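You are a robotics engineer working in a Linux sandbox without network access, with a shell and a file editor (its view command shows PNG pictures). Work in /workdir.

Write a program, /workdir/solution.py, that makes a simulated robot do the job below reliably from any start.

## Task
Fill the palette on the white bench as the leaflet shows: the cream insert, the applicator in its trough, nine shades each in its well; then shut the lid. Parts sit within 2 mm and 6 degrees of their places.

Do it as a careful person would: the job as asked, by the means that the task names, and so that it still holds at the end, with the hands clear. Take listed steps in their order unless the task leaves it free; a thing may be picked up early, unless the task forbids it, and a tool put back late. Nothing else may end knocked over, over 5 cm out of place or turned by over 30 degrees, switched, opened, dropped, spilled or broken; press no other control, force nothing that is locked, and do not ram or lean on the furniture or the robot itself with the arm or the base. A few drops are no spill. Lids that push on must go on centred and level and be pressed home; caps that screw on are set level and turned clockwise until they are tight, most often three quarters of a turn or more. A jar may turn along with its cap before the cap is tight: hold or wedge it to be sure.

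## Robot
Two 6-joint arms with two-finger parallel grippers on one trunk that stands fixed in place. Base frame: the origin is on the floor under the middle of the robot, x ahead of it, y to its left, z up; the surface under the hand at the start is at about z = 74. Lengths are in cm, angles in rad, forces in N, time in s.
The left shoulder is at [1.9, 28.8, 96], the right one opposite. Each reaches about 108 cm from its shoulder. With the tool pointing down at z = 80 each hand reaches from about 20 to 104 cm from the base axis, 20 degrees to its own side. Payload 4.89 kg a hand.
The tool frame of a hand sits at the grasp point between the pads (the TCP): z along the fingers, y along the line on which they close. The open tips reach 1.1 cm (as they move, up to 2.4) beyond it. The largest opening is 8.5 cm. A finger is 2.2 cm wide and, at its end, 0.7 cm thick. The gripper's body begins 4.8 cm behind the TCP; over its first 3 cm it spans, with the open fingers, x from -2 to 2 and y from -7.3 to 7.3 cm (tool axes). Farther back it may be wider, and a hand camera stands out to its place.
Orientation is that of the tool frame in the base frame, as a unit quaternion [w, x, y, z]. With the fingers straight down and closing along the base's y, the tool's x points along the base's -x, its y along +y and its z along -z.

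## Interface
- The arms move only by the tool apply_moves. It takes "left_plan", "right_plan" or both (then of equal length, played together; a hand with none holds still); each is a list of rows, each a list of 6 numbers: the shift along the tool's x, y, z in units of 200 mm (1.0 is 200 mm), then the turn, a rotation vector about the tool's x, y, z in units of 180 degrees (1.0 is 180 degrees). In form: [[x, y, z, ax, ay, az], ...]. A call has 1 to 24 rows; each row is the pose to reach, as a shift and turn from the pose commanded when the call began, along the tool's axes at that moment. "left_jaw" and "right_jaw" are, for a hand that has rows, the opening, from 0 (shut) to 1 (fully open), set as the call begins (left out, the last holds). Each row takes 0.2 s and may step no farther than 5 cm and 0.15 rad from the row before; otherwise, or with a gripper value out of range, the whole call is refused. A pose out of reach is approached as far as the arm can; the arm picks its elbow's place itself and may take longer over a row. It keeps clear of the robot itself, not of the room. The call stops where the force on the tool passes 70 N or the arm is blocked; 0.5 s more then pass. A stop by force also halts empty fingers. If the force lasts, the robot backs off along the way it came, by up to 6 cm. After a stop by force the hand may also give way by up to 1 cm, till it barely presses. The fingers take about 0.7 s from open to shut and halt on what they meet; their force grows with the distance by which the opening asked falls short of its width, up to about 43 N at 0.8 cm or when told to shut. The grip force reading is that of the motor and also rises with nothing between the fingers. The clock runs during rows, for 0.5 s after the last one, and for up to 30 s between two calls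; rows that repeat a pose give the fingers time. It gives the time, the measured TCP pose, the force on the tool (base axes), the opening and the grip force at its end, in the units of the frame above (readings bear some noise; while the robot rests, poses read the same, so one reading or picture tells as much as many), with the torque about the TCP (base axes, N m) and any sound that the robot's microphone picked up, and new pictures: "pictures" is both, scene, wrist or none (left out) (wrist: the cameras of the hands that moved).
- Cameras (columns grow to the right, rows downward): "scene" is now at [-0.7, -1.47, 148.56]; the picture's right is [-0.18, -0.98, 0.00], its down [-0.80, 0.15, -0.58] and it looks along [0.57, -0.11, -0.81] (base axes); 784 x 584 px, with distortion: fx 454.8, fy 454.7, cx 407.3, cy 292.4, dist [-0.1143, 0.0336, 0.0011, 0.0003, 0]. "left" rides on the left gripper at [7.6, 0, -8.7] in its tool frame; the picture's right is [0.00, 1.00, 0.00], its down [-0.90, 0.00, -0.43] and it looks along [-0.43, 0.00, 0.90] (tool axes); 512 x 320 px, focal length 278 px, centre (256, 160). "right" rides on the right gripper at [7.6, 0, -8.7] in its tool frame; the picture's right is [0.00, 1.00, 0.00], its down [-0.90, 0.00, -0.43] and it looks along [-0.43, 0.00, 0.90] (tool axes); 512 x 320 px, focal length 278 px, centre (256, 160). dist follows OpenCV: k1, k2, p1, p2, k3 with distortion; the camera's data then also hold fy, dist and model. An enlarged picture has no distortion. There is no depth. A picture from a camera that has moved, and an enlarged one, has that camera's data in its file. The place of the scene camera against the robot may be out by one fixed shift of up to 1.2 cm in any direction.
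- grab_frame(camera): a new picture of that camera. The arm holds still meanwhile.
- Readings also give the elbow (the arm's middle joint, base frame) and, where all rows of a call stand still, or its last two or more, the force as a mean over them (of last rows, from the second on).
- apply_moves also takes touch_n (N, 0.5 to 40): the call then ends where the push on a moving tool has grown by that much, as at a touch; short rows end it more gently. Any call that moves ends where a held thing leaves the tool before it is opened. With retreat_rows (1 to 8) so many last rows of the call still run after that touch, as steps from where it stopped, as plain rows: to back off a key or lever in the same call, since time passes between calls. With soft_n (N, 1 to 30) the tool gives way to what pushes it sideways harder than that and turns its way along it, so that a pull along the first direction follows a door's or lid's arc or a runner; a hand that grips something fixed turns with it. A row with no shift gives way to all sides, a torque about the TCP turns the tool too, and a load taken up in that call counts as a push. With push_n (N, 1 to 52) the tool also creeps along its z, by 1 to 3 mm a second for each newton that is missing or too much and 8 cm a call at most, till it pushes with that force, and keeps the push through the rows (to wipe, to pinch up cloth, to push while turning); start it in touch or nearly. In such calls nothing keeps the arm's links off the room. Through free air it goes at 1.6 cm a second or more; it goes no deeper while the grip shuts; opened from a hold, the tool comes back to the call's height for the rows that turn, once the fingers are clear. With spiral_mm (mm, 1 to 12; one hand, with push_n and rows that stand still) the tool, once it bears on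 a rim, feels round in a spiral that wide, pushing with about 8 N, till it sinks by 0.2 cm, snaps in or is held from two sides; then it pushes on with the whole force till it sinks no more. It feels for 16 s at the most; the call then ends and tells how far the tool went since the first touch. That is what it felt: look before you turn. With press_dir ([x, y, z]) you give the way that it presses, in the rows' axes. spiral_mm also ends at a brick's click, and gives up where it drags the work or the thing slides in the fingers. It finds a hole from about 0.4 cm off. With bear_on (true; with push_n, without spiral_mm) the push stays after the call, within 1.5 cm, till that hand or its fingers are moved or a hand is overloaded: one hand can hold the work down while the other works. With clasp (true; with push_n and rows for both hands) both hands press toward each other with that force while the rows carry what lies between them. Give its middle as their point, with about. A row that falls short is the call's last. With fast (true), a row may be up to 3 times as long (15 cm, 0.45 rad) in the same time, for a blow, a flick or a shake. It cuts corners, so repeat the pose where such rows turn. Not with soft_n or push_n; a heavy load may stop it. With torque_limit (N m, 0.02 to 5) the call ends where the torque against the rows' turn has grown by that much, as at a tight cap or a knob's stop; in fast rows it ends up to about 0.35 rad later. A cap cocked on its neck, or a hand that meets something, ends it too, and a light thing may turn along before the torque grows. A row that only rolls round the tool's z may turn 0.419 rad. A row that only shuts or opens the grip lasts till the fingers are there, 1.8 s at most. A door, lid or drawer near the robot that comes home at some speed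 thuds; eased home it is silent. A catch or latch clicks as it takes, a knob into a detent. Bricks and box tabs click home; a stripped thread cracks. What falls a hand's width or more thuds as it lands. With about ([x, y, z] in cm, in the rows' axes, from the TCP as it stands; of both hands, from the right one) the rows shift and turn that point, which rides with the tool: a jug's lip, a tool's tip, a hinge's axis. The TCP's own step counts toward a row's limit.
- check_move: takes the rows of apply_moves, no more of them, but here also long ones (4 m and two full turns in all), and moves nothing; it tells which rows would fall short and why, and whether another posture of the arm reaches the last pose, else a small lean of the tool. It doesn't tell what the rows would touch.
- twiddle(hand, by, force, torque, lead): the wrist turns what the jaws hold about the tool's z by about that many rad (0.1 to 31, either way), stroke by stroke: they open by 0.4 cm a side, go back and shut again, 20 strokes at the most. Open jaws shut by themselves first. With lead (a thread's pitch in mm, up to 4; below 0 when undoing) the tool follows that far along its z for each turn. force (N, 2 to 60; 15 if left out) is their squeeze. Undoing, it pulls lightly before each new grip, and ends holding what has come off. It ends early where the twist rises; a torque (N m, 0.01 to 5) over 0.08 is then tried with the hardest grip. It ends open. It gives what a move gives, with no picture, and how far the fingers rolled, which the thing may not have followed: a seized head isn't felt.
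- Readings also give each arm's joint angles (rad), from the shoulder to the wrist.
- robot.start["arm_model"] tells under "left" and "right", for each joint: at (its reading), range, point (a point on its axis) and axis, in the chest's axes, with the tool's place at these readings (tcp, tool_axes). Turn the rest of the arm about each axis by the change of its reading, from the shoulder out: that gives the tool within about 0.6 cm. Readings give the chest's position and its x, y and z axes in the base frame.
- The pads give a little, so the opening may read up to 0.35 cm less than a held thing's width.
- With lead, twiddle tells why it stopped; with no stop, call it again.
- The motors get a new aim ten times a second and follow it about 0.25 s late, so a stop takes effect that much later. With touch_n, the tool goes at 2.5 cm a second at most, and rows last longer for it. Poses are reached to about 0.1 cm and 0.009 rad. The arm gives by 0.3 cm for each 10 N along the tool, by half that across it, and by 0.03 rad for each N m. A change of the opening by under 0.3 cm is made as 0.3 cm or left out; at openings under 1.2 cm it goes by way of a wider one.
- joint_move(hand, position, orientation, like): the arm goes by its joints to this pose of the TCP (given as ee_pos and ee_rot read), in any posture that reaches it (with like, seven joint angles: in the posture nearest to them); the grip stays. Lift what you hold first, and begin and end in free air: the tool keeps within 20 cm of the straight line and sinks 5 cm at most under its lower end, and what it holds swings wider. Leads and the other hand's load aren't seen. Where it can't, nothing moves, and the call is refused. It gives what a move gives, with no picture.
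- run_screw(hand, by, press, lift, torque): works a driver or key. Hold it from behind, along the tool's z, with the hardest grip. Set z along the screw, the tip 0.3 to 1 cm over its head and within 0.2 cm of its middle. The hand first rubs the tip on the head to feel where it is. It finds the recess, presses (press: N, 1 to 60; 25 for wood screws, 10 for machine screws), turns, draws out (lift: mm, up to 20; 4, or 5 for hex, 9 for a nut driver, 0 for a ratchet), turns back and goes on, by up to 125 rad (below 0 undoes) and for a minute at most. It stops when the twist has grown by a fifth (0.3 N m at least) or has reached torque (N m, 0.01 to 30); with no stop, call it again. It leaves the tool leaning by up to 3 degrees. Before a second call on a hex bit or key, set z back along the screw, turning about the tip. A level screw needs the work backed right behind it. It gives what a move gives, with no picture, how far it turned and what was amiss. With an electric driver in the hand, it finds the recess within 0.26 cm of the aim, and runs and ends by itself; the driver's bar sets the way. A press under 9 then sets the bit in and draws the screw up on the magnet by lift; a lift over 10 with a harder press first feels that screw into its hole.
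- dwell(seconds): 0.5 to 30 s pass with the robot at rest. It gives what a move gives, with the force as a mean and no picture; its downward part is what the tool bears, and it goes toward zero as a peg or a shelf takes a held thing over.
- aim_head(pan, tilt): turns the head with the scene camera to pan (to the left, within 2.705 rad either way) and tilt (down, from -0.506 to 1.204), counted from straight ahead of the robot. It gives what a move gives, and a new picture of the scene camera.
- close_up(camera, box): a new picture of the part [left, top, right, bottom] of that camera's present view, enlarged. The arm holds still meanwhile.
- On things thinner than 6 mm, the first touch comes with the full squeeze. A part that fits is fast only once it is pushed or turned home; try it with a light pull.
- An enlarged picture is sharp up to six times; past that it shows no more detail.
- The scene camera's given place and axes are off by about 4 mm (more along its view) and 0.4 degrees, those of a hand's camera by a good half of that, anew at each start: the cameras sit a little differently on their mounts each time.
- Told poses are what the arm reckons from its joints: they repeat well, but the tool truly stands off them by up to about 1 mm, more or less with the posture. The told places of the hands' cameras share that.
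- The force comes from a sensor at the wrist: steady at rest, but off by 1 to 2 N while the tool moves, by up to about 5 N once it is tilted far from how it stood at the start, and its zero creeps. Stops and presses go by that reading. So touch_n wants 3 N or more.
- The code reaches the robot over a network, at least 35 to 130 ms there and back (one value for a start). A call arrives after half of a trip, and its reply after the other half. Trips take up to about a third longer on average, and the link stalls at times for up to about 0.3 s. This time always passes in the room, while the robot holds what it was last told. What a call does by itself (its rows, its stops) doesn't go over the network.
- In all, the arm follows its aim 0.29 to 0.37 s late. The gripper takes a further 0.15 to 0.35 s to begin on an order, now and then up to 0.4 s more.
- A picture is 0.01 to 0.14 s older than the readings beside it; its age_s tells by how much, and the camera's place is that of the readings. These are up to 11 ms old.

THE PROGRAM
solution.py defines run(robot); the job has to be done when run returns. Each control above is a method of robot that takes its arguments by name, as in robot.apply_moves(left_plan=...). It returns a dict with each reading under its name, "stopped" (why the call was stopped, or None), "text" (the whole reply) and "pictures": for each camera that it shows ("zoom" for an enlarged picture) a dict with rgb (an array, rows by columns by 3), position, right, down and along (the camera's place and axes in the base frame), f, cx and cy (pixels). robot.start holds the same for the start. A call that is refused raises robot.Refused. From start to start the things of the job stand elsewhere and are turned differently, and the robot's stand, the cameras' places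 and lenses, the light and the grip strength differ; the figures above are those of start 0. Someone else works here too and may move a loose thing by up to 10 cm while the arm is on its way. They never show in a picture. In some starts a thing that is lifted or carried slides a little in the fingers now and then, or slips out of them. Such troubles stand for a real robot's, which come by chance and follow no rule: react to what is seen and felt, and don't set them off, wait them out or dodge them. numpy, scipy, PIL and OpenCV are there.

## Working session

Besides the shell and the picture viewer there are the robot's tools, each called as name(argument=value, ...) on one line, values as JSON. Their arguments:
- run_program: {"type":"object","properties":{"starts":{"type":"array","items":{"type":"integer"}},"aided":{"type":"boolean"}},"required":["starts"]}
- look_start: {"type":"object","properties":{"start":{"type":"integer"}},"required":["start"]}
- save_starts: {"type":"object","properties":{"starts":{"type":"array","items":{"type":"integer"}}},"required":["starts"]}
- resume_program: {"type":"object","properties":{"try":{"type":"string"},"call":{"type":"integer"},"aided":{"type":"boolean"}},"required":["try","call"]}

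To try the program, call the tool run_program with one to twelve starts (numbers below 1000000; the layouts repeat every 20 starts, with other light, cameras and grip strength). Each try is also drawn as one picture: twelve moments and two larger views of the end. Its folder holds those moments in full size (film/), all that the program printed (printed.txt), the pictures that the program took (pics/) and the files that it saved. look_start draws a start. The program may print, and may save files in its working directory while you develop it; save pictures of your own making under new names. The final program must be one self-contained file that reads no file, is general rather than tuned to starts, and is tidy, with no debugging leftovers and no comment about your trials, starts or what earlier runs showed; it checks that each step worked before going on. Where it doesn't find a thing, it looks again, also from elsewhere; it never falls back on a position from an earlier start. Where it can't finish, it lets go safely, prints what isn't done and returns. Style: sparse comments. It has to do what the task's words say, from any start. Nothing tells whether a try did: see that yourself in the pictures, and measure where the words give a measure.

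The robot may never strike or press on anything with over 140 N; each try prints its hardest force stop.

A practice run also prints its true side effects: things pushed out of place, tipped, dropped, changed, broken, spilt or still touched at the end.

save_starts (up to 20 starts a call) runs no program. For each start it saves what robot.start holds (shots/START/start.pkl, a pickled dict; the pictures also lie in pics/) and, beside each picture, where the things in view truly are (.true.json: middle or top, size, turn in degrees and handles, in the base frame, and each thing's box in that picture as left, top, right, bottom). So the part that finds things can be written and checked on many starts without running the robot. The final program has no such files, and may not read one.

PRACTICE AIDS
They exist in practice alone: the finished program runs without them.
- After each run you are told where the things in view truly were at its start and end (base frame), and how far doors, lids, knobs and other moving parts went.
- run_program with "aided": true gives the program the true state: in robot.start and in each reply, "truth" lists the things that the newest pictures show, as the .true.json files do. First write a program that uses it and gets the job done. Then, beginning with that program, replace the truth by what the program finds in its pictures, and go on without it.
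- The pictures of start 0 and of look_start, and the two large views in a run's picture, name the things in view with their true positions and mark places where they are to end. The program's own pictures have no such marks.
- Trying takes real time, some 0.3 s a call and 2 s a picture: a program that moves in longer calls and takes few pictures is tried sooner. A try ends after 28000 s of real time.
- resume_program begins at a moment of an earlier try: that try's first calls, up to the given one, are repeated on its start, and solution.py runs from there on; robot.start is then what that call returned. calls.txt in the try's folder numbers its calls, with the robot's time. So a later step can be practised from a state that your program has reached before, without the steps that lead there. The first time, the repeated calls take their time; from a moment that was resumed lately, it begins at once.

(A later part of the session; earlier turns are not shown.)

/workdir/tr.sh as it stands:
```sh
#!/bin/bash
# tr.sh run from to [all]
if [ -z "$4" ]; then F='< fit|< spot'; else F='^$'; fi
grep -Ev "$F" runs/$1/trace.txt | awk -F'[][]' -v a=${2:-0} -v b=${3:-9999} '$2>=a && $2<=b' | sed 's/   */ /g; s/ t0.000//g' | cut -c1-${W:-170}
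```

run_program(starts=[120,121,122,123,125,127,129,132,133,134,137,139], aided=true)

```text
start 120: the program ran to its end; ended at 1011 s after 584 calls; force stops 0; side effects: none; picture: runs/056_start120/film.png
truly, at the start (base frame, cm): papaya palette middle [48.0, -8.3, 74.6], turned -127.0 degrees; nine well insert middle [59.9, -35.1, 75.4], turned -90.0 degrees; square ivory matte pan middle [42.1, 27.3, 75.5], turned -85.0 degrees; round peach metallic pan middle [50.5, -35.1, 75.5], turned -90.0 degrees; square lemon shimmer pan middle [44.5, -28.3, 75.5], turned -90.0 degrees; square pink metallic pan middle [49.2, 14.3, 75.5], turned -85.0 degrees; round coral red matte pan middle [42.7, 20.6, 75.5], turned -85.0 degrees; square marigold satin pan middle [44.4, -41.9, 75.5], turned -90.0 degrees; square lilac matte pan middle [48.1, 27.8, 75.5], turned -85.0 degrees; round berry glitter pan middle [50.5, -28.3, 75.5], turned -90.0 degrees; round cocoa satin pan middle [43.2, 13.8, 75.5], turned -85.0 degrees; sponge applicator middle [58.3, 21.8, 75.6], turned -175.0 degrees; square lagoon matte pan middle [50.4, -41.9, 75.5], turned -90.0 degrees; round cobalt metallic pan middle [44.5, -35.1, 75.5], turned -90.0 degrees; right eyeshadow tray middle [54.1, -35.1, 74.6], turned -90.0 degrees; papaya palette lid middle [58.4, -16.0, 79.7], turned to 140.0 degrees (shut 0.0, open 140.0)
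truly, at the end (base frame, cm): papaya palette middle [48.0, -8.5, 74.6], turned -127.0 degrees; nine well insert middle [48.8, -9.1, 74.9], turned 143.0 degrees; square ivory matte pan middle [53.6, -8.5, 74.9], turned -127.0 degrees; round peach metallic pan middle [51.6, -11.2, 74.9], turned -127.0 degrees; square lemon shimmer pan middle [49.6, -13.8, 74.9], turned -127.0 degrees; square pink metallic pan middle [50.9, -6.5, 74.9], turned -126.0 degrees; round coral red matte pan middle [48.8, -9.3, 74.9], turned -124.0 degrees; square marigold satin pan middle [46.8, -11.8, 74.9], turned -127.0 degrees; square lilac matte pan middle [48.1, -4.4, 74.9], turned -127.0 degrees; round berry glitter pan middle [46.0, -7.1, 74.9], turned -127.0 degrees; round cocoa satin pan middle [44.1, -9.8, 74.9], turned -128.0 degrees; sponge applicator middle [43.4, -5.1, 74.7], turned -37.0 degrees; square lagoon matte pan middle [50.4, -41.9, 75.5], turned -90.0 degrees; right eyeshadow tray middle [54.1, -35.1, 74.6], turned -90.0 degrees; round cobalt metallic pan middle [44.5, -35.1, 75.5], turned -90.0 degrees
truly, parts that move: papaya palette lid turns from 0 (shut) to 140 (open) degrees: 140 at the start, -0 to 140 on the way, -0 at the end

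start 121: the program ran to its end; ended at 981 s after 559 calls; force stops 0; side effects: none; picture: runs/056_start121/film.png
truly, at the start (base frame, cm): papaya palette middle [42.5, -9.0, 74.6], turned -174.0 degrees; nine well insert middle [56.2, -34.4, 75.4], turned -86.0 degrees; square ivory matte pan middle [44.3, 30.7, 75.5], turned -95.0 degrees; round peach metallic pan middle [46.8, -35.0, 75.5], turned -86.0 degrees; square lemon shimmer pan middle [40.4, -28.6, 75.5], turned -86.0 degrees; square pink metallic pan middle [49.2, 16.7, 75.5], turned -95.0 degrees; round coral red matte pan middle [43.8, 23.9, 75.5], turned -95.0 degrees; square marigold satin pan middle [41.3, -42.2, 75.5], turned -86.0 degrees; square lilac matte pan middle [50.3, 30.2, 75.5], turned -95.0 degrees; round cocoa satin pan middle [43.2, 17.2, 75.5], turned -95.0 degrees; sponge applicator middle [59.4, 22.7, 75.6], turned 175.0 degrees; square lagoon matte pan middle [47.2, -41.8, 75.5], turned -86.0 degrees; square fern shimmer pan middle [49.7, 23.5, 75.5], turned -95.0 degrees; right eyeshadow tray middle [50.4, -34.7, 74.6], turned -86.0 degrees; left eyeshadow tray middle [53.3, 23.2, 74.8], turned -95.0 degrees; round cobalt metallic pan middle [40.8, -35.4, 75.5], turned -86.0 degrees
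truly, at the end (base frame, cm): papaya palette middle [42.3, -5.8, 74.6], turned -174.0 degrees; nine well insert middle [42.3, -6.8, 74.9], turned -174.0 degrees; square ivory matte pan middle [46.0, -9.9, 74.9], turned -84.0 degrees; round peach metallic pan middle [42.7, -10.1, 74.9], turned -125.0 degrees; square lemon shimmer pan middle [39.3, -10.6, 74.9], turned -173.0 degrees; square pink metallic pan middle [45.6, -6.4, 74.9], turned -84.0 degrees; round coral red matte pan middle [42.3, -6.8, 74.9], turned -86.0 degrees; square marigold satin pan middle [39.0, -7.2, 74.9], turned -85.0 degrees; square lilac matte pan middle [45.4, -3.1, 74.9], turned -84.0 degrees; round berry glitter pan middle [42.0, -3.5, 74.9], turned -173.0 degrees; round cocoa satin pan middle [38.6, -3.8, 74.9], turned -85.0 degrees; sponge applicator middle [41.7, -0.1, 74.7], turned 95.0 degrees; square lagoon matte pan middle [47.2, -41.8, 75.5], turned -86.0 degrees; right eyeshadow tray middle [50.4, -34.7, 74.6], turned -86.0 degrees; round cobalt metallic pan middle [40.8, -35.4, 75.5], turned -86.0 degrees; square fern shimmer pan middle [49.8, 23.5, 75.5], turned -94.0 degrees
truly, parts that move: papaya palette lid turns from 0 (shut) to 140 (open) degrees: 140 at the start, -0 to 140 on the way, -0 at the end

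start 122: the program ran to its end; ended at 1008 s after 593 calls; force stops 0; side effects: none; picture: runs/056_start122/film.png
truly, at the start (base frame, cm): papaya palette middle [70.0, -5.7, 74.6], turned -154.0 degrees; nine well insert middle [73.2, -32.1, 75.4], turned -83.0 degrees; square ivory matte pan middle [56.4, 29.0, 75.5], turned -83.0 degrees; round peach metallic pan middle [63.8, -33.3, 75.5], turned -83.0 degrees; square lemon shimmer pan middle [57.0, -27.3, 75.5], turned -83.0 degrees; square pink metallic pan middle [64.1, 16.2, 75.5], turned -83.0 degrees; round coral red matte pan middle [57.3, 22.2, 75.5], turned -83.0 degrees; square marigold satin pan middle [58.7, -40.8, 75.5], turned -83.0 degrees; square lilac matte pan middle [62.4, 29.7, 75.5], turned -83.0 degrees; round berry glitter pan middle [63.0, -26.5, 75.5], turned -83.0 degrees; round cocoa satin pan middle [58.1, 15.5, 75.5], turned -83.0 degrees; sponge applicator middle [72.8, 24.1, 75.6], turned -173.0 degrees; square lagoon matte pan middle [64.7, -40.0, 75.5], turned -83.0 degrees; round cobalt metallic pan middle [57.9, -34.0, 75.5], turned -83.0 degrees; right eyeshadow tray middle [67.4, -32.8, 74.6], turned -83.0 degrees; papaya palette lid middle [75.7, -17.3, 79.7], turned to 140.0 degrees (shut 0.0, open 140.0)
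truly, at the end (base frame, cm): papaya palette middle [69.4, -5.0, 74.6], turned -153.0 degrees; nine well insert middle [69.9, -5.9, 74.9], turned -153.0 degrees; square ivory matte pan middle [74.5, -7.4, 74.9], turned -63.0 degrees; round peach metallic pan middle [71.5, -8.8, 74.9], turned -56.0 degrees; square lemon shimmer pan middle [68.4, -10.4, 74.9], turned -63.0 degrees; square pink metallic pan middle [73.0, -4.2, 74.9], turned -63.0 degrees; round coral red matte pan middle [69.9, -5.8, 74.9], turned -57.0 degrees; square marigold satin pan middle [66.8, -7.4, 74.9], turned -63.0 degrees; square lilac matte pan middle [71.5, -1.3, 74.9], turned -63.0 degrees; round berry glitter pan middle [68.4, -2.8, 74.9], turned -58.0 degrees; round cocoa satin pan middle [65.4, -4.4, 74.9], turned -56.0 degrees; sponge applicator middle [66.8, 0.1, 74.7], turned -62.0 degrees; square lagoon matte pan middle [64.7, -40.0, 75.5], turned -83.0 degrees; round cobalt metallic pan middle [57.9, -34.0, 75.5], turned -83.0 degrees; right eyeshadow tray middle [67.4, -32.8, 74.6], turned -83.0 degrees
truly, parts that move: papaya palette lid turns from 0 (shut) to 140 (open) degrees: 140 at the start, -0 to 140 on the way, -0 at the end

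start 123: the program ran to its end; ended at 941 s after 550 calls; force stops 0; side effects: none; picture: runs/056_start123/film.png
truly, at the start (base frame, cm): papaya palette middle [50.3, -0.7, 74.6], turned -12.0 degrees; nine well insert middle [59.7, -25.4, 75.4], turned -91.0 degrees; square ivory matte pan middle [46.8, 33.6, 75.5], turned -81.0 degrees; round peach metallic pan middle [50.3, -25.3, 75.5], turned -91.0 degrees; square lemon shimmer pan middle [44.4, -18.4, 75.5], turned -91.0 degrees; square pink metallic pan middle [54.7, 21.1, 75.5], turned -81.0 degrees; round coral red matte pan middle [47.8, 26.9, 75.5], turned -81.0 degrees; square marigold satin pan middle [44.3, -32.0, 75.5], turned -91.0 degrees; square lilac matte pan middle [52.7, 34.5, 75.5], turned -81.0 degrees; round berry glitter pan middle [50.4, -18.5, 75.5], turned -91.0 degrees; round cocoa satin pan middle [48.8, 20.2, 75.5], turned -81.0 degrees; sponge applicator middle [63.3, 29.2, 75.6], turned -171.0 degrees; papaya palette lid middle [52.9, 12.0, 79.7], turned to 140.0 degrees (shut 0.0, open 140.0); right eyeshadow tray middle [53.9, -25.3, 74.6], turned -91.0 degrees; square lagoon matte pan middle [50.3, -32.1, 75.5], turned -91.0 degrees; round cobalt metallic pan middle [44.3, -25.2, 75.5], turned -91.0 degrees
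truly, at the end (base frame, cm): papaya palette middle [50.2, -1.9, 74.6], turned -13.0 degrees; nine well insert middle [50.4, -0.9, 74.9], turned 168.0 degrees; square ivory matte pan middle [47.8, 3.1, 74.9], turned -12.0 degrees; round peach metallic pan middle [51.2, 2.5, 74.9], turned -102.0 degrees; square lemon shimmer pan middle [54.5, 1.7, 74.9], turned -103.0 degrees; square pink metallic pan middle [47.2, -0.1, 74.9], turned -12.0 degrees; round coral red matte pan middle [50.4, -0.8, 74.9], turned -94.0 degrees; square marigold satin pan middle [53.8, -1.6, 74.9], turned -103.0 degrees; square lilac matte pan middle [46.3, -3.5, 74.9], turned -103.0 degrees; round berry glitter pan middle [49.7, -4.2, 74.9], turned -103.0 degrees; round cocoa satin pan middle [53.0, -4.9, 74.9], turned -18.0 degrees; sponge applicator middle [48.8, -7.5, 74.7], turned -104.0 degrees; square lagoon matte pan middle [50.3, -32.1, 75.5], turned -91.0 degrees; square fern shimmer pan middle [53.7, 27.8, 75.5], turned -81.0 degrees; left eyeshadow tray middle [57.3, 28.3, 74.8], turned -81.0 degrees; right eyeshadow tray middle [53.9, -25.3, 74.6], turned -91.0 degrees
truly, parts that move: papaya palette lid turns from 0 (shut) to 140 (open) degrees: 140 at the start, -0 to 140 on the way, -0 at the end

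start 125: the program ran to its end; ended at 957 s after 580 calls; force stops 0; side effects: none; picture: runs/056_start125/film.png
truly, at the start (base frame, cm): papaya palette middle [65.7, -12.9, 74.6], turned 71.0 degrees; nine well insert middle [66.3, -40.0, 75.4], turned -99.0 degrees; square ivory matte pan middle [50.5, 22.4, 75.5], turned -95.0 degrees; round peach metallic pan middle [57.0, -38.6, 75.5], turned -99.0 degrees; square lemon shimmer pan middle [52.1, -31.0, 75.5], turned -99.0 degrees; square pink metallic pan middle [55.3, 8.3, 75.5], turned -95.0 degrees; round coral red matte pan middle [49.9, 15.6, 75.5], turned -95.0 degrees; square marigold satin pan middle [50.1, -44.4, 75.5], turned -99.0 degrees; square lilac matte pan middle [56.4, 21.9, 75.5], turned -95.0 degrees; round berry glitter pan middle [58.0, -31.9, 75.5], turned -99.0 degrees; round cocoa satin pan middle [49.4, 8.8, 75.5], turned -95.0 degrees; sponge applicator middle [65.5, 14.3, 75.6], turned 175.0 degrees; square lagoon matte pan middle [56.0, -45.3, 75.5], turned -99.0 degrees; round cobalt metallic pan middle [51.1, -37.7, 75.5], turned -99.0 degrees; right eyeshadow tray middle [60.6, -39.1, 74.6], turned -99.0 degrees; papaya palette lid middle [53.4, -8.8, 79.7], turned to 140.0 degrees (shut 0.0, open 140.0)
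truly, at the end (base frame, cm): papaya palette middle [65.7, -12.9, 74.6], turned 71.0 degrees; nine well insert middle [64.7, -12.6, 74.9], turned 161.0 degrees; square ivory matte pan middle [60.4, -14.8, 74.9], turned -109.0 degrees; round peach metallic pan middle [61.5, -11.5, 74.9], turned -117.0 degrees; square lemon shimmer pan middle [62.5, -8.3, 74.9], turned -109.0 degrees; square pink metallic pan middle [63.6, -15.8, 74.9], turned -109.0 degrees; round coral red matte pan middle [64.7, -12.6, 74.9], turned -106.0 degrees; square marigold satin pan middle [65.8, -9.3, 74.9], turned -109.0 degrees; square lilac matte pan middle [66.7, -16.9, 74.9], turned -109.0 degrees; round berry glitter pan middle [68.0, -13.7, 74.9], turned -118.0 degrees; round cocoa satin pan middle [68.9, -10.5, 74.9], turned -110.0 degrees; sponge applicator middle [71.1, -14.8, 74.7], turned 161.0 degrees; square lagoon matte pan middle [56.0, -45.3, 75.5], turned -99.0 degrees; round cobalt metallic pan middle [51.1, -37.7, 75.5], turned -99.0 degrees; right eyeshadow tray middle [60.6, -39.1, 74.6], turned -99.0 degrees
truly, parts that move: papaya palette lid turns from 0 (shut) to 140 (open) degrees: 140 at the start, -0 to 140 on the way, -0 at the end

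start 127: the program ran to its end; ended at 912 s after 526 calls; force stops 0; side effects: none; picture: runs/056_start127/film.png
truly, at the start (base frame, cm): papaya palette middle [58.0, -12.7, 74.6], turned 60.0 degrees; nine well insert middle [62.4, -41.8, 75.4], turned -102.0 degrees; square ivory matte pan middle [48.1, 26.9, 75.5], turned -104.0 degrees; round peach metallic pan middle [53.3, -39.8, 75.5], turned -102.0 degrees; square lemon shimmer pan middle [48.9, -31.9, 75.5], turned -102.0 degrees; square pink metallic pan middle [50.6, 12.2, 75.5], turned -104.0 degrees; round coral red matte pan middle [46.4, 20.3, 75.5], turned -104.0 degrees; square marigold satin pan middle [45.9, -45.2, 75.5], turned -102.0 degrees; square lilac matte pan middle [53.9, 25.4, 75.5], turned -104.0 degrees; round berry glitter pan middle [54.7, -33.2, 75.5], turned -102.0 degrees; round cocoa satin pan middle [44.8, 13.7, 75.5], turned -104.0 degrees; sponge applicator middle [61.7, 16.5, 75.6], turned 166.0 degrees; papaya palette lid middle [46.8, -6.2, 79.7], turned to 140.0 degrees (shut 0.0, open 140.0); square fern shimmer pan middle [52.3, 18.8, 75.5], turned -104.0 degrees; left eyeshadow tray middle [55.8, 18.0, 74.8], turned -104.0 degrees; right eyeshadow tray middle [56.8, -40.6, 74.6], turned -102.0 degrees
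truly, at the end (base frame, cm): papaya palette middle [58.1, -12.8, 74.6], turned 60.0 degrees; nine well insert middle [57.2, -12.2, 74.9], turned 150.0 degrees; square ivory matte pan middle [52.6, -13.4, 74.9], turned -120.0 degrees; round peach metallic pan middle [54.2, -10.5, 74.9], turned -133.0 degrees; square lemon shimmer pan middle [55.9, -7.6, 74.9], turned -120.0 degrees; square pink metallic pan middle [55.4, -15.1, 74.9], turned -120.0 degrees; round coral red matte pan middle [57.2, -12.2, 74.9], turned -134.0 degrees; square marigold satin pan middle [58.8, -9.3, 74.9], turned -120.0 degrees; square lilac matte pan middle [58.4, -16.9, 74.9], turned -120.0 degrees; round berry glitter pan middle [60.1, -13.9, 74.9], turned -135.0 degrees; round cocoa satin pan middle [61.8, -10.9, 74.9], turned -137.0 degrees; sponge applicator middle [63.0, -15.7, 74.7], turned 150.0 degrees; square lagoon matte pan middle [51.8, -46.5, 75.5], turned -102.0 degrees; round cobalt metallic pan middle [47.4, -38.5, 75.5], turned -102.0 degrees; right eyeshadow tray middle [56.8, -40.6, 74.6], turned -102.0 degrees
truly, parts that move: papaya palette lid turns from 0 (shut) to 140 (open) degrees: 140 at the start, -0 to 140 on the way, -0 at the end

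start 129: the program ran to its end; ended at 982 s after 554 calls; force stops 0; side effects: none; picture: runs/056_start129/film.png
truly, at the start (base frame, cm): papaya palette middle [52.7, -10.2, 74.6], turned -13.0 degrees; nine well insert middle [62.1, -35.3, 75.4], turned -92.0 degrees; square ivory matte pan middle [45.5, 22.1, 75.5], turned -88.0 degrees; round peach metallic pan middle [52.7, -35.1, 75.5], turned -92.0 degrees; square lemon shimmer pan middle [46.9, -28.1, 75.5], turned -92.0 degrees; square pink metallic pan middle [52.0, 8.7, 75.5], turned -88.0 degrees; round coral red matte pan middle [45.7, 15.3, 75.5], turned -88.0 degrees; square marigold satin pan middle [46.5, -41.7, 75.5], turned -92.0 degrees; square lilac matte pan middle [51.5, 22.3, 75.5], turned -88.0 degrees; round berry glitter pan middle [52.9, -28.3, 75.5], turned -92.0 degrees; round cocoa satin pan middle [46.0, 8.5, 75.5], turned -88.0 degrees; sponge applicator middle [61.4, 15.9, 75.6], turned -178.0 degrees; papaya palette lid middle [55.5, 2.5, 79.7], turned to 140.0 degrees (shut 0.0, open 140.0); round cobalt metallic pan middle [46.7, -34.9, 75.5], turned -92.0 degrees; square lagoon matte pan middle [52.5, -41.9, 75.5], turned -92.0 degrees; square fern shimmer pan middle [51.7, 15.5, 75.5], turned -88.0 degrees
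truly, at the end (base frame, cm): papaya palette middle [51.7, -13.2, 74.6], turned -9.0 degrees; nine well insert middle [51.8, -12.1, 74.9], turned 172.0 degrees; square ivory matte pan middle [48.9, -8.2, 74.9], turned -97.0 degrees; round peach metallic pan middle [52.3, -8.8, 74.9], turned -99.0 degrees; square lemon shimmer pan middle [55.7, -9.2, 74.9], turned -98.0 degrees; square pink metallic pan middle [48.4, -11.6, 74.9], turned -8.0 degrees; round coral red matte pan middle [51.8, -12.2, 74.9], turned -97.0 degrees; square marigold satin pan middle [55.2, -12.7, 74.9], turned -99.0 degrees; square lilac matte pan middle [48.0, -14.9, 74.9], turned -98.0 degrees; round berry glitter pan middle [51.3, -15.5, 74.9], turned -98.0 degrees; round cocoa satin pan middle [54.7, -16.0, 74.9], turned -81.0 degrees; sponge applicator middle [50.8, -18.8, 74.7], turned -98.0 degrees; square lagoon matte pan middle [52.5, -42.0, 75.5], turned -92.0 degrees; round cobalt metallic pan middle [46.7, -35.0, 75.5], turned -92.0 degrees; right eyeshadow tray middle [56.3, -35.3, 74.6], turned -92.0 degrees
truly, parts that move: papaya palette lid turns from 0 (shut) to 140 (open) degrees: 140 at the start, -0 to 140 on the way, -0 at the end

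start 132: the program ran to its end; ended at 844 s after 483 calls; force stops 0; side effects: none; picture: runs/056_start132/film.png
truly, at the start (base frame, cm): papaya palette middle [46.1, -6.2, 74.6], turned 85.0 degrees; nine well insert middle [51.8, -38.6, 75.4], turned -90.0 degrees; square ivory matte pan middle [33.8, 24.1, 75.5], turned -74.0 degrees; round peach metallic pan middle [42.4, -38.6, 75.5], turned -90.0 degrees; square lemon shimmer pan middle [36.5, -31.8, 75.5], turned -90.0 degrees; square pink metallic pan middle [43.3, 12.7, 75.5], turned -74.0 degrees; round coral red matte pan middle [35.7, 17.6, 75.5], turned -74.0 degrees; square marigold satin pan middle [36.4, -45.4, 75.5], turned -90.0 degrees; square lilac matte pan middle [39.5, 25.8, 75.5], turned -74.0 degrees; round berry glitter pan middle [42.5, -31.8, 75.5], turned -90.0 degrees; round cocoa satin pan middle [37.5, 11.0, 75.5], turned -74.0 degrees; sponge applicator middle [50.7, 21.9, 75.6], turned -164.0 degrees; square lagoon matte pan middle [42.4, -45.4, 75.5], turned -90.0 degrees; right eyeshadow tray middle [46.0, -38.6, 74.6], turned -90.0 degrees; square fern shimmer pan middle [41.4, 19.2, 75.5], turned -74.0 degrees; left eyeshadow tray middle [44.9, 20.2, 74.8], turned -74.0 degrees
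truly, at the end (base frame, cm): papaya palette middle [46.1, -6.2, 74.6], turned 85.0 degrees; nine well insert middle [45.1, -6.0, 74.9], turned 175.0 degrees; square ivory matte pan middle [41.5, -9.1, 74.9], turned -94.0 degrees; round peach metallic pan middle [41.7, -5.8, 74.9], turned -95.0 degrees; square lemon shimmer pan middle [41.9, -2.4, 74.9], turned -95.0 degrees; square pink metallic pan middle [44.9, -9.4, 74.9], turned -94.0 degrees; round coral red matte pan middle [45.1, -6.0, 74.9], turned -77.0 degrees; square marigold satin pan middle [45.4, -2.6, 74.9], turned -95.0 degrees; square lilac matte pan middle [48.3, -9.6, 74.9], turned -95.0 degrees; round berry glitter pan middle [48.5, -6.3, 74.9], turned -95.0 degrees; round cocoa satin pan middle [48.8, -2.9, 74.9], turned -76.0 degrees; sponge applicator middle [51.9, -6.7, 74.7], turned -5.0 degrees; square lagoon matte pan middle [42.4, -45.4, 75.5], turned -90.0 degrees; right eyeshadow tray middle [46.0, -38.6, 74.6], turned -90.0 degrees; round cobalt metallic pan middle [36.4, -38.6, 75.5], turned -90.0 degrees
truly, parts that move: papaya palette lid turns from 0 (shut) to 140 (open) degrees: 140 at the start, -0 to 140 on the way, -0 at the end

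start 133: the program ran to its end; ended at 946 s after 517 calls; force stops 0; side effects: none; picture: runs/056_start133/film.png
truly, at the start (base frame, cm): papaya palette middle [44.2, 3.3, 74.6], turned 17.0 degrees; nine well insert middle [56.4, -23.6, 75.4], turned -77.0 degrees; square ivory matte pan middle [39.4, 37.9, 75.5], turned -78.0 degrees; round peach metallic pan middle [47.3, -25.7, 75.5], turned -77.0 degrees; square lemon shimmer pan middle [39.9, -20.4, 75.5], turned -77.0 degrees; square pink metallic pan middle [48.1, 25.9, 75.5], turned -78.0 degrees; round coral red matte pan middle [40.8, 31.3, 75.5], turned -78.0 degrees; square marigold satin pan middle [42.9, -33.7, 75.5], turned -77.0 degrees; square lilac matte pan middle [45.3, 39.2, 75.5], turned -78.0 degrees; round berry glitter pan middle [45.7, -19.1, 75.5], turned -77.0 degrees; round cocoa satin pan middle [42.2, 24.6, 75.5], turned -78.0 degrees; sponge applicator middle [56.1, 34.5, 75.6], turned -168.0 degrees; left eyeshadow tray middle [50.2, 33.3, 74.8], turned -78.0 degrees; square fern shimmer pan middle [46.7, 32.5, 75.5], turned -78.0 degrees; square lagoon matte pan middle [48.8, -32.3, 75.5], turned -77.0 degrees; right eyeshadow tray middle [50.8, -24.9, 74.6], turned -77.0 degrees
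truly, at the end (base frame, cm): papaya palette middle [44.3, 3.1, 74.6], turned 17.0 degrees; nine well insert middle [43.9, 4.2, 74.9], turned 17.0 degrees; square ivory matte pan middle [39.7, 6.4, 74.9], turned 16.0 degrees; round peach metallic pan middle [42.8, 7.5, 74.9], turned -56.0 degrees; square lemon shimmer pan middle [46.1, 8.5, 74.9], turned -73.0 degrees; square pink metallic pan middle [40.7, 3.3, 74.9], turned 17.0 degrees; round coral red matte pan middle [43.9, 4.2, 74.9], turned -60.0 degrees; square marigold satin pan middle [47.2, 5.2, 74.9], turned -73.0 degrees; square lilac matte pan middle [41.6, -0.1, 74.9], turned -74.0 degrees; round berry glitter pan middle [44.9, 0.9, 74.9], turned -56.0 degrees; round cocoa satin pan middle [48.2, 1.9, 74.9], turned 16.0 degrees; sponge applicator middle [45.9, -2.3, 74.7], turned -73.0 degrees; square lagoon matte pan middle [48.8, -32.3, 75.5], turned -77.0 degrees; square fern shimmer pan middle [46.7, 32.5, 75.5], turned -78.0 degrees; left eyeshadow tray middle [50.2, 33.3, 74.8], turned -78.0 degrees; round cobalt metallic pan middle [41.4, -27.0, 75.5], turned -77.0 degrees
truly, parts that move: papaya palette lid turns from 0 (shut) to 140 (open) degrees: 140 at the start, -0 to 140 on the way, -0 at the end

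start 134: the program ran to its end; ended at 1088 s after 598 calls; force stops 0; side effects: none; picture: runs/056_start134/film.png
truly, at the start (base frame, cm): papaya palette middle [38.5, -11.6, 74.6], turned -160.0 degrees; nine well insert middle [51.6, -39.6, 75.4], turned -93.0 degrees; square ivory matte pan middle [39.0, 24.7, 75.5], turned -91.0 degrees; round peach metallic pan middle [42.2, -39.2, 75.5], turned -93.0 degrees; square lemon shimmer pan middle [36.5, -32.1, 75.5], turned -93.0 degrees; square pink metallic pan middle [44.8, 11.0, 75.5], turned -91.0 degrees; round coral red matte pan middle [38.9, 17.9, 75.5], turned -91.0 degrees; square marigold satin pan middle [35.9, -45.7, 75.5], turned -93.0 degrees; square lilac matte pan middle [45.0, 24.6, 75.5], turned -91.0 degrees; round berry glitter pan middle [42.5, -32.4, 75.5], turned -93.0 degrees; round cocoa satin pan middle [38.8, 11.1, 75.5], turned -91.0 degrees; sponge applicator middle [54.6, 17.6, 75.6], turned 179.0 degrees; square lagoon matte pan middle [41.9, -46.0, 75.5], turned -93.0 degrees; round cobalt metallic pan middle [36.2, -38.9, 75.5], turned -93.0 degrees; right eyeshadow tray middle [45.8, -39.4, 74.6], turned -93.0 degrees; papaya palette lid middle [42.9, -23.8, 79.7], turned to 140.0 degrees (shut 0.0, open 140.0)
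truly, at the end (base frame, cm): papaya palette middle [46.1, -10.4, 74.6], turned -178.0 degrees; nine well insert middle [46.2, -11.4, 74.9], turned -178.0 degrees; square ivory matte pan middle [49.7, -14.6, 74.9], turned -88.0 degrees; round peach metallic pan middle [46.4, -14.7, 74.9], turned -88.0 degrees; square lemon shimmer pan middle [43.0, -14.8, 74.9], turned -88.0 degrees; square pink metallic pan middle [49.5, -11.3, 74.9], turned -88.0 degrees; round coral red matte pan middle [46.2, -11.3, 74.9], turned -88.0 degrees; square marigold satin pan middle [42.8, -11.4, 74.9], turned -88.0 degrees; square lilac matte pan middle [49.4, -7.8, 74.9], turned -88.0 degrees; round berry glitter pan middle [46.0, -8.1, 74.9], turned -162.0 degrees; round cocoa satin pan middle [42.6, -8.1, 74.9], turned -88.0 degrees; sponge applicator middle [45.9, -4.6, 74.7], turned 93.0 degrees; square lagoon matte pan middle [41.9, -46.0, 75.5], turned -93.0 degrees; right eyeshadow tray middle [45.8, -39.4, 74.6], turned -93.0 degrees; round cobalt metallic pan middle [36.2, -38.9, 75.5], turned -93.0 degrees
truly, parts that move: papaya palette lid turns from 0 (shut) to 140 (open) degrees: 140 at the start, -0 to 140 on the way, -0 at the end

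start 137: the program ran to its end; ended at 834 s after 502 calls; force stops 0; side effects: none; picture: runs/056_start137/film.png
truly, at the start (base frame, cm): papaya palette middle [63.6, 1.0, 74.6], turned -173.0 degrees; nine well insert middle [73.3, -28.7, 75.4], turned -88.0 degrees; square ivory matte pan middle [56.3, 36.7, 75.5], turned -102.0 degrees; round peach metallic pan middle [63.9, -29.0, 75.5], turned -88.0 degrees; square lemon shimmer pan middle [57.7, -22.3, 75.5], turned -88.0 degrees; square pink metallic pan middle [59.5, 22.2, 75.5], turned -102.0 degrees; round coral red matte pan middle [55.0, 30.0, 75.5], turned -102.0 degrees; square marigold satin pan middle [58.1, -35.9, 75.5], turned -88.0 degrees; square lilac matte pan middle [62.2, 35.5, 75.5], turned -102.0 degrees; round berry glitter pan middle [63.7, -22.2, 75.5], turned -88.0 degrees; round cocoa satin pan middle [53.6, 23.4, 75.5], turned -102.0 degrees; sponge applicator middle [70.3, 26.9, 75.6], turned 168.0 degrees; square lagoon matte pan middle [64.1, -35.7, 75.5], turned -88.0 degrees; right eyeshadow tray middle [67.5, -28.8, 74.6], turned -88.0 degrees; square fern shimmer pan middle [60.9, 28.8, 75.5], turned -102.0 degrees; round cobalt metallic pan middle [57.9, -29.1, 75.5], turned -88.0 degrees
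truly, at the end (base frame, cm): papaya palette middle [63.6, 1.0, 74.6], turned -173.0 degrees; nine well insert middle [63.7, 0.0, 74.9], turned 7.0 degrees; square ivory matte pan middle [67.5, -2.9, 74.9], turned -173.0 degrees; round peach metallic pan middle [64.1, -3.3, 74.9], turned -83.0 degrees; square lemon shimmer pan middle [60.9, -3.7, 74.9], turned -173.0 degrees; square pink metallic pan middle [67.1, 0.4, 74.9], turned -83.0 degrees; round coral red matte pan middle [63.8, 0.0, 74.9], turned -96.0 degrees; square marigold satin pan middle [60.4, -0.4, 74.9], turned -83.0 degrees; square lilac matte pan middle [66.6, 3.9, 74.9], turned -83.0 degrees; round berry glitter pan middle [63.2, 3.4, 74.9], turned -156.0 degrees; round cocoa satin pan middle [59.9, 2.9, 74.9], turned -96.0 degrees; sponge applicator middle [62.9, 6.8, 74.7], turned 97.0 degrees; square lagoon matte pan middle [64.1, -35.7, 75.5], turned -88.0 degrees; round cobalt metallic pan middle [57.9, -29.1, 75.5], turned -88.0 degrees; square fern shimmer pan middle [60.9, 28.8, 75.5], turned -102.0 degrees; left eyeshadow tray middle [64.4, 28.1, 74.8], turned -102.0 degrees
truly, parts that move: papaya palette lid turns from 0 (shut) to 140 (open) degrees: 140 at the start, -0 to 140 on the way, -0 at the end

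start 139: the program ran to its end; ended at 1008 s after 579 calls; force stops 0; side effects: none; picture: runs/056_start139/film.png
truly, at the start (base frame, cm): papaya palette middle [48.6, -9.8, 74.6], turned 8.0 degrees; nine well insert middle [55.0, -36.6, 75.4], turned -88.0 degrees; square ivory matte pan middle [39.0, 30.3, 75.5], turned -81.0 degrees; round peach metallic pan middle [45.6, -36.9, 75.5], turned -88.0 degrees; square lemon shimmer pan middle [39.4, -30.3, 75.5], turned -88.0 degrees; square pink metallic pan middle [47.1, 17.8, 75.5], turned -81.0 degrees; round coral red matte pan middle [40.0, 23.6, 75.5], turned -81.0 degrees; square marigold satin pan middle [39.8, -43.9, 75.5], turned -88.0 degrees; square lilac matte pan middle [44.9, 31.2, 75.5], turned -81.0 degrees; round berry glitter pan middle [45.4, -30.1, 75.5], turned -88.0 degrees; round cocoa satin pan middle [41.1, 16.9, 75.5], turned -81.0 degrees; sponge applicator middle [55.5, 26.1, 75.6], turned -171.0 degrees; papaya palette lid middle [46.7, 3.0, 79.7], turned to 140.0 degrees (shut 0.0, open 140.0); square lagoon matte pan middle [45.8, -43.7, 75.5], turned -88.0 degrees; right eyeshadow tray middle [49.2, -36.8, 74.6], turned -88.0 degrees; square fern shimmer pan middle [46.0, 24.5, 75.5], turned -81.0 degrees
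truly, at the end (base frame, cm): papaya palette middle [48.7, -10.0, 74.6], turned 8.0 degrees; nine well insert middle [48.5, -8.9, 74.9], turned 8.0 degrees; square ivory matte pan middle [44.6, -6.1, 74.9], turned -82.0 degrees; round peach metallic pan middle [48.0, -5.5, 74.9], turned -80.0 degrees; square lemon shimmer pan middle [51.4, -5.1, 74.9], turned -83.0 degrees; square pink metallic pan middle [45.2, -9.5, 74.9], turned -82.0 degrees; round coral red matte pan middle [48.5, -8.9, 74.9], turned -74.0 degrees; square marigold satin pan middle [52.0, -8.4, 74.9], turned 8.0 degrees; square lilac matte pan middle [45.6, -12.8, 74.9], turned -81.0 degrees; round berry glitter pan middle [49.0, -12.3, 74.9], turned -81.0 degrees; round cocoa satin pan middle [52.4, -11.8, 74.9], turned -72.0 degrees; sponge applicator middle [49.4, -15.6, 74.7], turned -81.0 degrees; square lagoon matte pan middle [45.8, -43.7, 75.5], turned -88.0 degrees; right eyeshadow tray middle [49.2, -36.8, 74.6], turned -88.0 degrees; round cobalt metallic pan middle [39.6, -37.1, 75.5], turned -88.0 degrees; square fern shimmer pan middle [46.1, 24.6, 75.5], turned -81.0 degrees
truly, parts that move: papaya palette lid turns from 0 (shut) to 140 (open) degrees: 140 at the start, -0 to 140 on the way, -0 at the end
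```

```bash
cd /workdir; python3 sm.py 056 | sed -E 's/(G!){4,}/G!+/g'; W=150 ./tr.sh 056_start134 0 9999 | grep -E "measure_palette|make_room|!!" | head -30
```

```text
056_start120 l inse:g+ appl:g-L-L-L-L-L+ OVER:++ ivor:g+ peac:g+ lemo:g+ pink:g+ cora:g+ mari:g+ lila:g+ berr:g+ coco:g+ OVER:++++-+-+++-+++ LID:{heard: click@570}+
      END inse 0.05 appl 0.06 ivor 0.04 peac 0.05 lemo 0.13 pink 0.08 cora 0.17 mari 0.05 lila 0.08 berr 0.12 coco 0.02 pal [48.0, -8.5] -127.0
056_start121 l inse:g+ appl:g+ ivor:g+ peac:g+ lemo:Dg+ OVER:++++-+ pink:g+ cora:g+ mari:g+ lila:g+ berr:Slg+ coco:g+ OVER:++++-+-++-++++S LID:{heard: click@545}+
      END inse 0.12 appl 0.02 ivor 0.15 peac 0.14 lemo 0.09 pink 0.21 cora 0.12 mari 0.03 lila 0.04 berr 0.07 coco 0.08 pal [42.3, -5.8] -174.0
056_start122 l inse:g+ appl:g+ ivor:g-Pfff-P+ OVER:+--R++ OVER:+++ peac:g+ lemo:g+ pink:g+ cora:g+ mari:g+ lila:g+ berr:g+ coco:g+ OVER:+?++++++++++ LID:{heard: click@579}+
      END inse 0.04 appl 0.03 ivor 0.05 peac 0.18 lemo 0.11 pink 0.21 cora 0.14 mari 0.09 lila 0.15 berr 0.13 coco 0.11 pal [69.4, -5.0] -153.0
056_start123 ll inse:g+ appl:g+ ivor:g+ peac:g+ lemo:g+ pink:SllDg+ OVER:++++++ cora:g+ mari:g+ lila:g+ berr:g+ coco:g+ OVER:++++-++++-+++ LID:{heard: click@536}+
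      END inse 0.04 appl 0.16 ivor 0.09 peac 0.07 lemo 0.02 pink 0.10 cora 0.08 mari 0.05 lila 0.08 berr 0.01 coco 0.03 pal [50.2, -1.9] -13.0
056_start125 l inse:g+ appl:g+ ivor:g+ peac:g+ lemo:g+ pink:g+ cora:g+ mari:g+ lila:g+ berr:g-P+ OVER:++++-++++++ coco:g+ OVER:++++-+++++++ LID:{heard: click@566}+
      END inse 0.04 appl 0.05 ivor 0.13 peac 0.05 lemo 0.12 pink 0.03 cora 0.04 mari 0.05 lila 0.12 berr 0.09 coco 0.14 pal [65.7, -12.9] 71.0
056_start127  inse:g+ appl:g+ ivor:g+ peac:g+ lemo:g+ pink:g+ cora:g+ mari:g+ lila:g+ berr:g+ coco:g-P+ OVER:++++-+-+++-+++ LID:{heard: click@511}+
      END inse 0.08 appl 0.08 ivor 0.13 peac 0.09 lemo 0.06 pink 0.15 cora 0.08 mari 0.10 lila 0.04 berr 0.08 coco 0.14 pal [58.1, -12.8] 60.0
056_start129  inse:g+ appl:g+ ivor:g+ peac:g+ lemo:g-P+ OVER:+++++ pink:Dg+ OVER:+++++-+ cora:g+ mari:g+ lila:g+ berr:g+ coco:g+ OVER:++++++++-+++ LID:{heard: click@540}+
      END inse 0.08 appl 0.10 ivor 0.14 peac 0.06 lemo 0.10 pink 0.11 cora 0.07 mari 0.04 lila 0.12 berr 0.06 coco 0.03 pal [51.7, -13.2] -9.0
056_start132 l inse:g+ appl:g+ ivor:g+ peac:g+ lemo:g+ pink:g+ cora:g+ mari:g+ lila:g+ berr:g+ coco:g+ OVER:++++++++-+++ LID:{heard: click@469}+
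      END inse 0.12 appl 0.07 ivor 0.16 peac 0.04 lemo 0.07 pink 0.17 cora 0.12 mari 0.13 lila 0.25 berr 0.12 coco 0.13 pal [46.1, -6.2] 85.0
056_start133 l inse:g+ appl:g-R+ OVER:++ ivor:g+ peac:g+ lemo:g+ pink:g+ cora:g+ mari:g+ lila:g+ berr:g+ coco:g+ OVER:++++++++-+++ LID:{heard: click@503}+
      END inse 0.13 appl 0.13 ivor 0.06 peac 0.25 lemo 0.21 pink 0.19 cora 0.13 mari 0.11 lila 0.14 berr 0.10 coco 0.07 pal [44.3, 3.1] 17.0
056_start134 loo inse:tg+ appl:g+ ivor:g+ peac:g+ lemo:g+ pink:g+ cora:g+ mari:g-P-P+ OVER:++++-+-++-+ lila:g+ berr:Sg+ coco:g+ OVER:+++++-++-+-+++ LID:{heard: click@584}+
      END inse 0.08 appl 0.05 ivor 0.14 peac 0.21 lemo 0.22 pink 0.05 cora 0.16 mari 0.18 lila 0.13 berr 0.05 coco 0.07 pal [46.1, -10.4] -178.0
056_start137 l inse:g+ appl:g+ ivor:g+ peac:g+ lemo:g+ pink:g+ cora:g+ mari:g+ lila:g+ berr:g+ coco:g+ OVER:+-++++-++-++++ LID:{heard: click@488}+
      END inse 0.05 appl 0.09 ivor 0.10 peac 0.12 lemo 0.19 pink 0.03 cora 0.08 mari 0.07 lila 0.18 berr 0.13 coco 0.04 pal [63.6, 1.0] -173.0
056_start139 l inse:g-g+ OVER:+ appl:g+ ivor:g-P+ OVER:+++ peac:g+ lemo:g-P+ OVER:++++-+ pink:g+ cora:g+ mari:g+ lila:g+ berr:g+ coco:g+ OVER:++++-+-++++++ LID:{heard: click@565}+
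      END inse 0.08 appl 0.14 ivor 0.12 peac 0.12 lemo 0.05 pink 0.07 cora 0.08 mari 0.12 lila 0.06 berr 0.04 coco 0.05 pal [48.7, -10.0] 8.0
[9] !! left hand out of reach, approached as far as the arm can: row 14 (row 14: joint 3 at its end (1 is at the shoulder); short by 1.1 cm and 0.0 ra
[13] !! left hand out of reach, approached as far as the arm can: row 2 (row 2: joint 3 at its end (1 is at the shoulder); short by 2.1 cm and 0.0 rad
[17] < measure_palette right -> V9
[26] < measure_palette right -> V11
[75] < measure_palette left -> V25
[580] < measure_palette right -> V166
[584] !! heard: click
```

```bash
cd /workdir; W=170 ./tr.sh 056_start120 75 200 | grep -E "check|slide_home|feel_to|jaw|is_seated|TRUE|put_in" | grep -v "< slide_home" | head -64
```

```text
[76] < feel_to left <43.41 -5.03 76.69 y-36.5 t0.001> 0.10 -> True
[93] < feel_to left <58.33 21.76 77.54 y-85.1> -> False
[94] jaw 0.30 -> 0.66 31.30 lift 0.80 <58.33 21.77 77.55 y-85.1 t0.004>
[95] TRUE held applicator [-0.03 -0.035 -1.85 ] tilt 90 est <0.04 -0.01 -1.91 y-0.2 t0.013>
[98] TRUE held applicator [-0.122 0.051 -1.851] tilt 90 est <0.04 -0.01 -2.07 y-0.5 t0.021>
[103] < feel_to left <43.41 -4.95 77.80 y54.1 t0.002> 0.15 -> False
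[111] TRUE held applicator [-0.181 0.027 -1.849] tilt 90 est <0.07 -0.00 -1.76 y-0.2 t0.323>
[120] TRUE held applicator [-0.147 0.023 -1.805] tilt 73 est <0.09 0.00 -1.70 y-0.1 t0.332>
[129] TRUE held applicator [-0.137 0.065 -1.871] tilt 73 est <0.08 0.00 -1.75 y-0.0 t0.342>
[131] jaw 1.30 -> 1.29 0.10 lift 0.10 <42.98 -5.44 77.91 y54.1 t0.338>
[131] < put_in left applicator <0.04 -0.01 -1.91 y-0.2 t0.013> -> None
[133] jaw 2.00 -> 1.99 0.00 lift -0.50 <42.99 -5.44 78.47 y54.1 t0.338>
[140] < check left applicator (V39 V40 V41) -> <43.44 -4.82 74.74 y-125.9>
[140] < is_seated left applicator <43.44 -4.82 74.74 y-125.9> -> False
[140] > slide_home left <43.44 -4.82 74.74 y-125.9> <43.30 -5.06 74.72 y-126.0>
[145] < feel_to left <40.88 -8.32 76.83 y-36.0 t0.298> 0.06 -> True
[147] jaw 4.45 -> 4.55 1.60 lift 6.20 <40.89 -8.28 77.34 y-35.8 t0.303>
[148] jaw 4.11 -> 4.17 2.70 lift 7.10 <40.91 -8.34 77.40 y-36.2 t0.305>
[156] < check left applicator (V42 V43 V44) -> <43.46 -4.86 74.74 y-126.1>
[156] < is_seated left applicator <43.46 -4.86 74.74 y-126.1> -> False
[156] > slide_home left <43.46 -4.86 74.74 y-126.1> <43.35 -5.06 74.72 y-126.2>
[159] < feel_to left <40.93 -8.32 76.83 y-36.3 t0.301> 0.06 -> True
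[161] jaw 4.48 -> 4.55 2.20 lift 5.50 <40.97 -8.32 77.34 y-36.3 t0.298>
[162] jaw 4.15 -> 4.23 3.30 lift 5.90 <40.92 -8.30 77.39 y-36.3 t0.304>
[170] < check left applicator (V45 V46 V47) -> <43.46 -4.89 74.74 y-126.1>
[170] < is_seated left applicator <43.46 -4.89 74.74 y-126.1> -> False
[170] > slide_home left <43.46 -4.89 74.74 y-126.1> <43.35 -5.08 74.72 y-126.3>
[176] < feel_to left <40.93 -8.33 76.83 y-36.4 t0.298> 0.06 -> True
[178] jaw 4.48 -> 4.51 1.60 lift 6.10 <40.99 -8.33 77.36 y-36.3 t0.301>
[179] jaw 4.16 -> 4.30 3.10 lift 6.40 <40.93 -8.33 77.40 y-36.2 t0.302>
[187] < check left applicator (V48 V49 V50) -> <43.46 -4.92 74.75 y-126.1>
[187] < is_seated left applicator <43.46 -4.92 74.75 y-126.1> -> False
[187] > slide_home left <43.46 -4.92 74.75 y-126.1> <43.35 -5.11 74.72 y-126.3>
[192] < feel_to left <40.93 -8.34 76.83 y-36.3 t0.300> 0.06 -> True
[194] jaw 4.49 -> 4.58 2.10 lift 5.80 <40.99 -8.32 77.35 y-36.2 t0.301>
[195] jaw 4.17 -> 4.27 3.20 lift 7.20 <40.91 -8.32 77.39 y-36.2 t0.304>
```

```bash
cd /workdir; W=170 ./tr.sh 056_start122 118 215 | grep -E "check|shove|feel_to|jaw|is_seated|TRUE|put_in|AIM|measure_pal|settle" | head -50
```

```text
[123] < feel_to left <56.57 28.92 77.51 y7.1> -> False
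[124] jaw 2.20 -> 2.56 18.20 lift 0.30 <56.58 28.94 77.46 y7.0>
[125] TRUE held ivory [-0.084 -0.03 -1.785] tilt 0 est <-0.01 -0.05 -1.80 y-0.0 t0.006>
[128] AIM left ivory [-0.062 -0.008] tips 1.37
[128] TRUE held ivory [-0.109 0.014 -1.805] tilt 0 est <-0.01 -0.06 -1.81 y-0.2 t0.013>
[132] < feel_to left <75.08 -8.25 77.66 y26.1 t0.004> 0.15 -> False
[132] settle 0 [-0.005 0.006 -0.034 -0.008 0.002 -0.001]
[133] AIM left ivory [-0.048 0.003] tips 0.08
[133] TRUE held ivory [-0.084 -0.019 -1.815] tilt 0 est <-0.01 -0.05 -1.78 y0.1 t0.039>
[134] jaw 2.68 -> 2.68 0.20 lift 2.60 <75.07 -8.27 77.73 y26.1 t0.006>
[134] < put_in left ivory <-0.01 -0.05 -1.80 y-0.0 t0.006> -> None
[136] jaw 3.40 -> 3.40 0.00 lift 0.00 <75.08 -8.27 78.26 y26.1 t0.006>
[144] < check left ivory (V44 V45 V46) -> <75.11 -8.50 75.27 y25.9 t0.125>
[144] < is_seated left ivory <75.11 -8.50 75.27 y25.9 t0.125> -> False
[144] > shove_home left ivory <75.11 -8.50 75.27 y25.9 t0.125> <75.05 -8.32 75.08 y-154.1> 0.00
[151] settle 4 [0.002 0.016 0.009 0.002 0.003 0.002]
[152] < feel_to left <75.05 -8.17 77.62 y25.8 t0.023> 0.10 -> False
[157] settle 5 [ 0.02 0.008 -0.011 0.002 0.003 0.002]
[158] jaw 3.13 -> 3.08 0.00 lift 0.60 <75.03 -8.17 77.55 y25.8 t0.023>
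[159] jaw 2.68 -> 2.68 0.00 lift 0.70 <75.03 -8.18 77.56 y25.8 t0.023>
[161] jaw 3.57 -> 3.60 0.10 lift -0.10 <75.02 -8.17 78.17 y25.8 t0.023>
[161] < shove_home -> None
[171] < measure_palette left -> V51
[177] < check left ivory (V52 V53 V54) -> <74.74 -7.91 75.28 y27.0 t0.139>
[177] < is_seated left ivory <74.74 -7.91 75.28 y27.0 t0.139> -> False
[177] > shove_home left ivory <74.74 -7.91 75.28 y27.0 t0.139> <74.54 -7.55 75.08 y-152.9> 0.02
[187] settle 7 [-0.051 0.013 0.019 0.002 0.001 0.002]
[188] < feel_to left <74.56 -7.38 77.60 y27.0 t0.022> 0.10 -> False
[193] settle 5 [-0.015 -0.005 0.018 0.002 0.001 0.002]
[194] jaw 3.69 -> 3.68 0.10 lift 0.40 <74.55 -7.37 77.50 y26.9 t0.023>
[195] jaw 3.35 -> 3.40 0.00 lift 0.00 <74.55 -7.37 77.50 y26.9 t0.023>
[196] jaw 3.02 -> 3.00 0.10 lift 0.30 <74.55 -7.37 77.50 y26.9 t0.023>
[197] jaw 2.68 -> 2.68 0.00 lift 0.00 <74.55 -7.37 77.50 y26.9 t0.023>
[199] jaw 4.02 -> 4.00 0.10 lift -0.30 <74.52 -7.35 78.12 y26.9 t0.023>
[199] < shove_home -> None
[207] < check left ivory (V56 V57 V58) -> <74.60 -7.56 75.04 y-153.2 t0.073>
[207] < is_seated left ivory <74.60 -7.56 75.04 y-153.2 t0.073> -> True
[214] < check right insert (V59 V60 V61) -> <69.92 -6.06 75.17 y-153.0 t0.001>
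[214] < is_seated right insert <69.92 -6.06 75.17 y-153.0 t0.001> -> True
[214] < check right applicator (V59 V60 V61) -> <66.70 0.18 74.75 y-152.3>
[214] < is_seated right applicator <66.70 0.18 74.75 y-152.3> -> False
```

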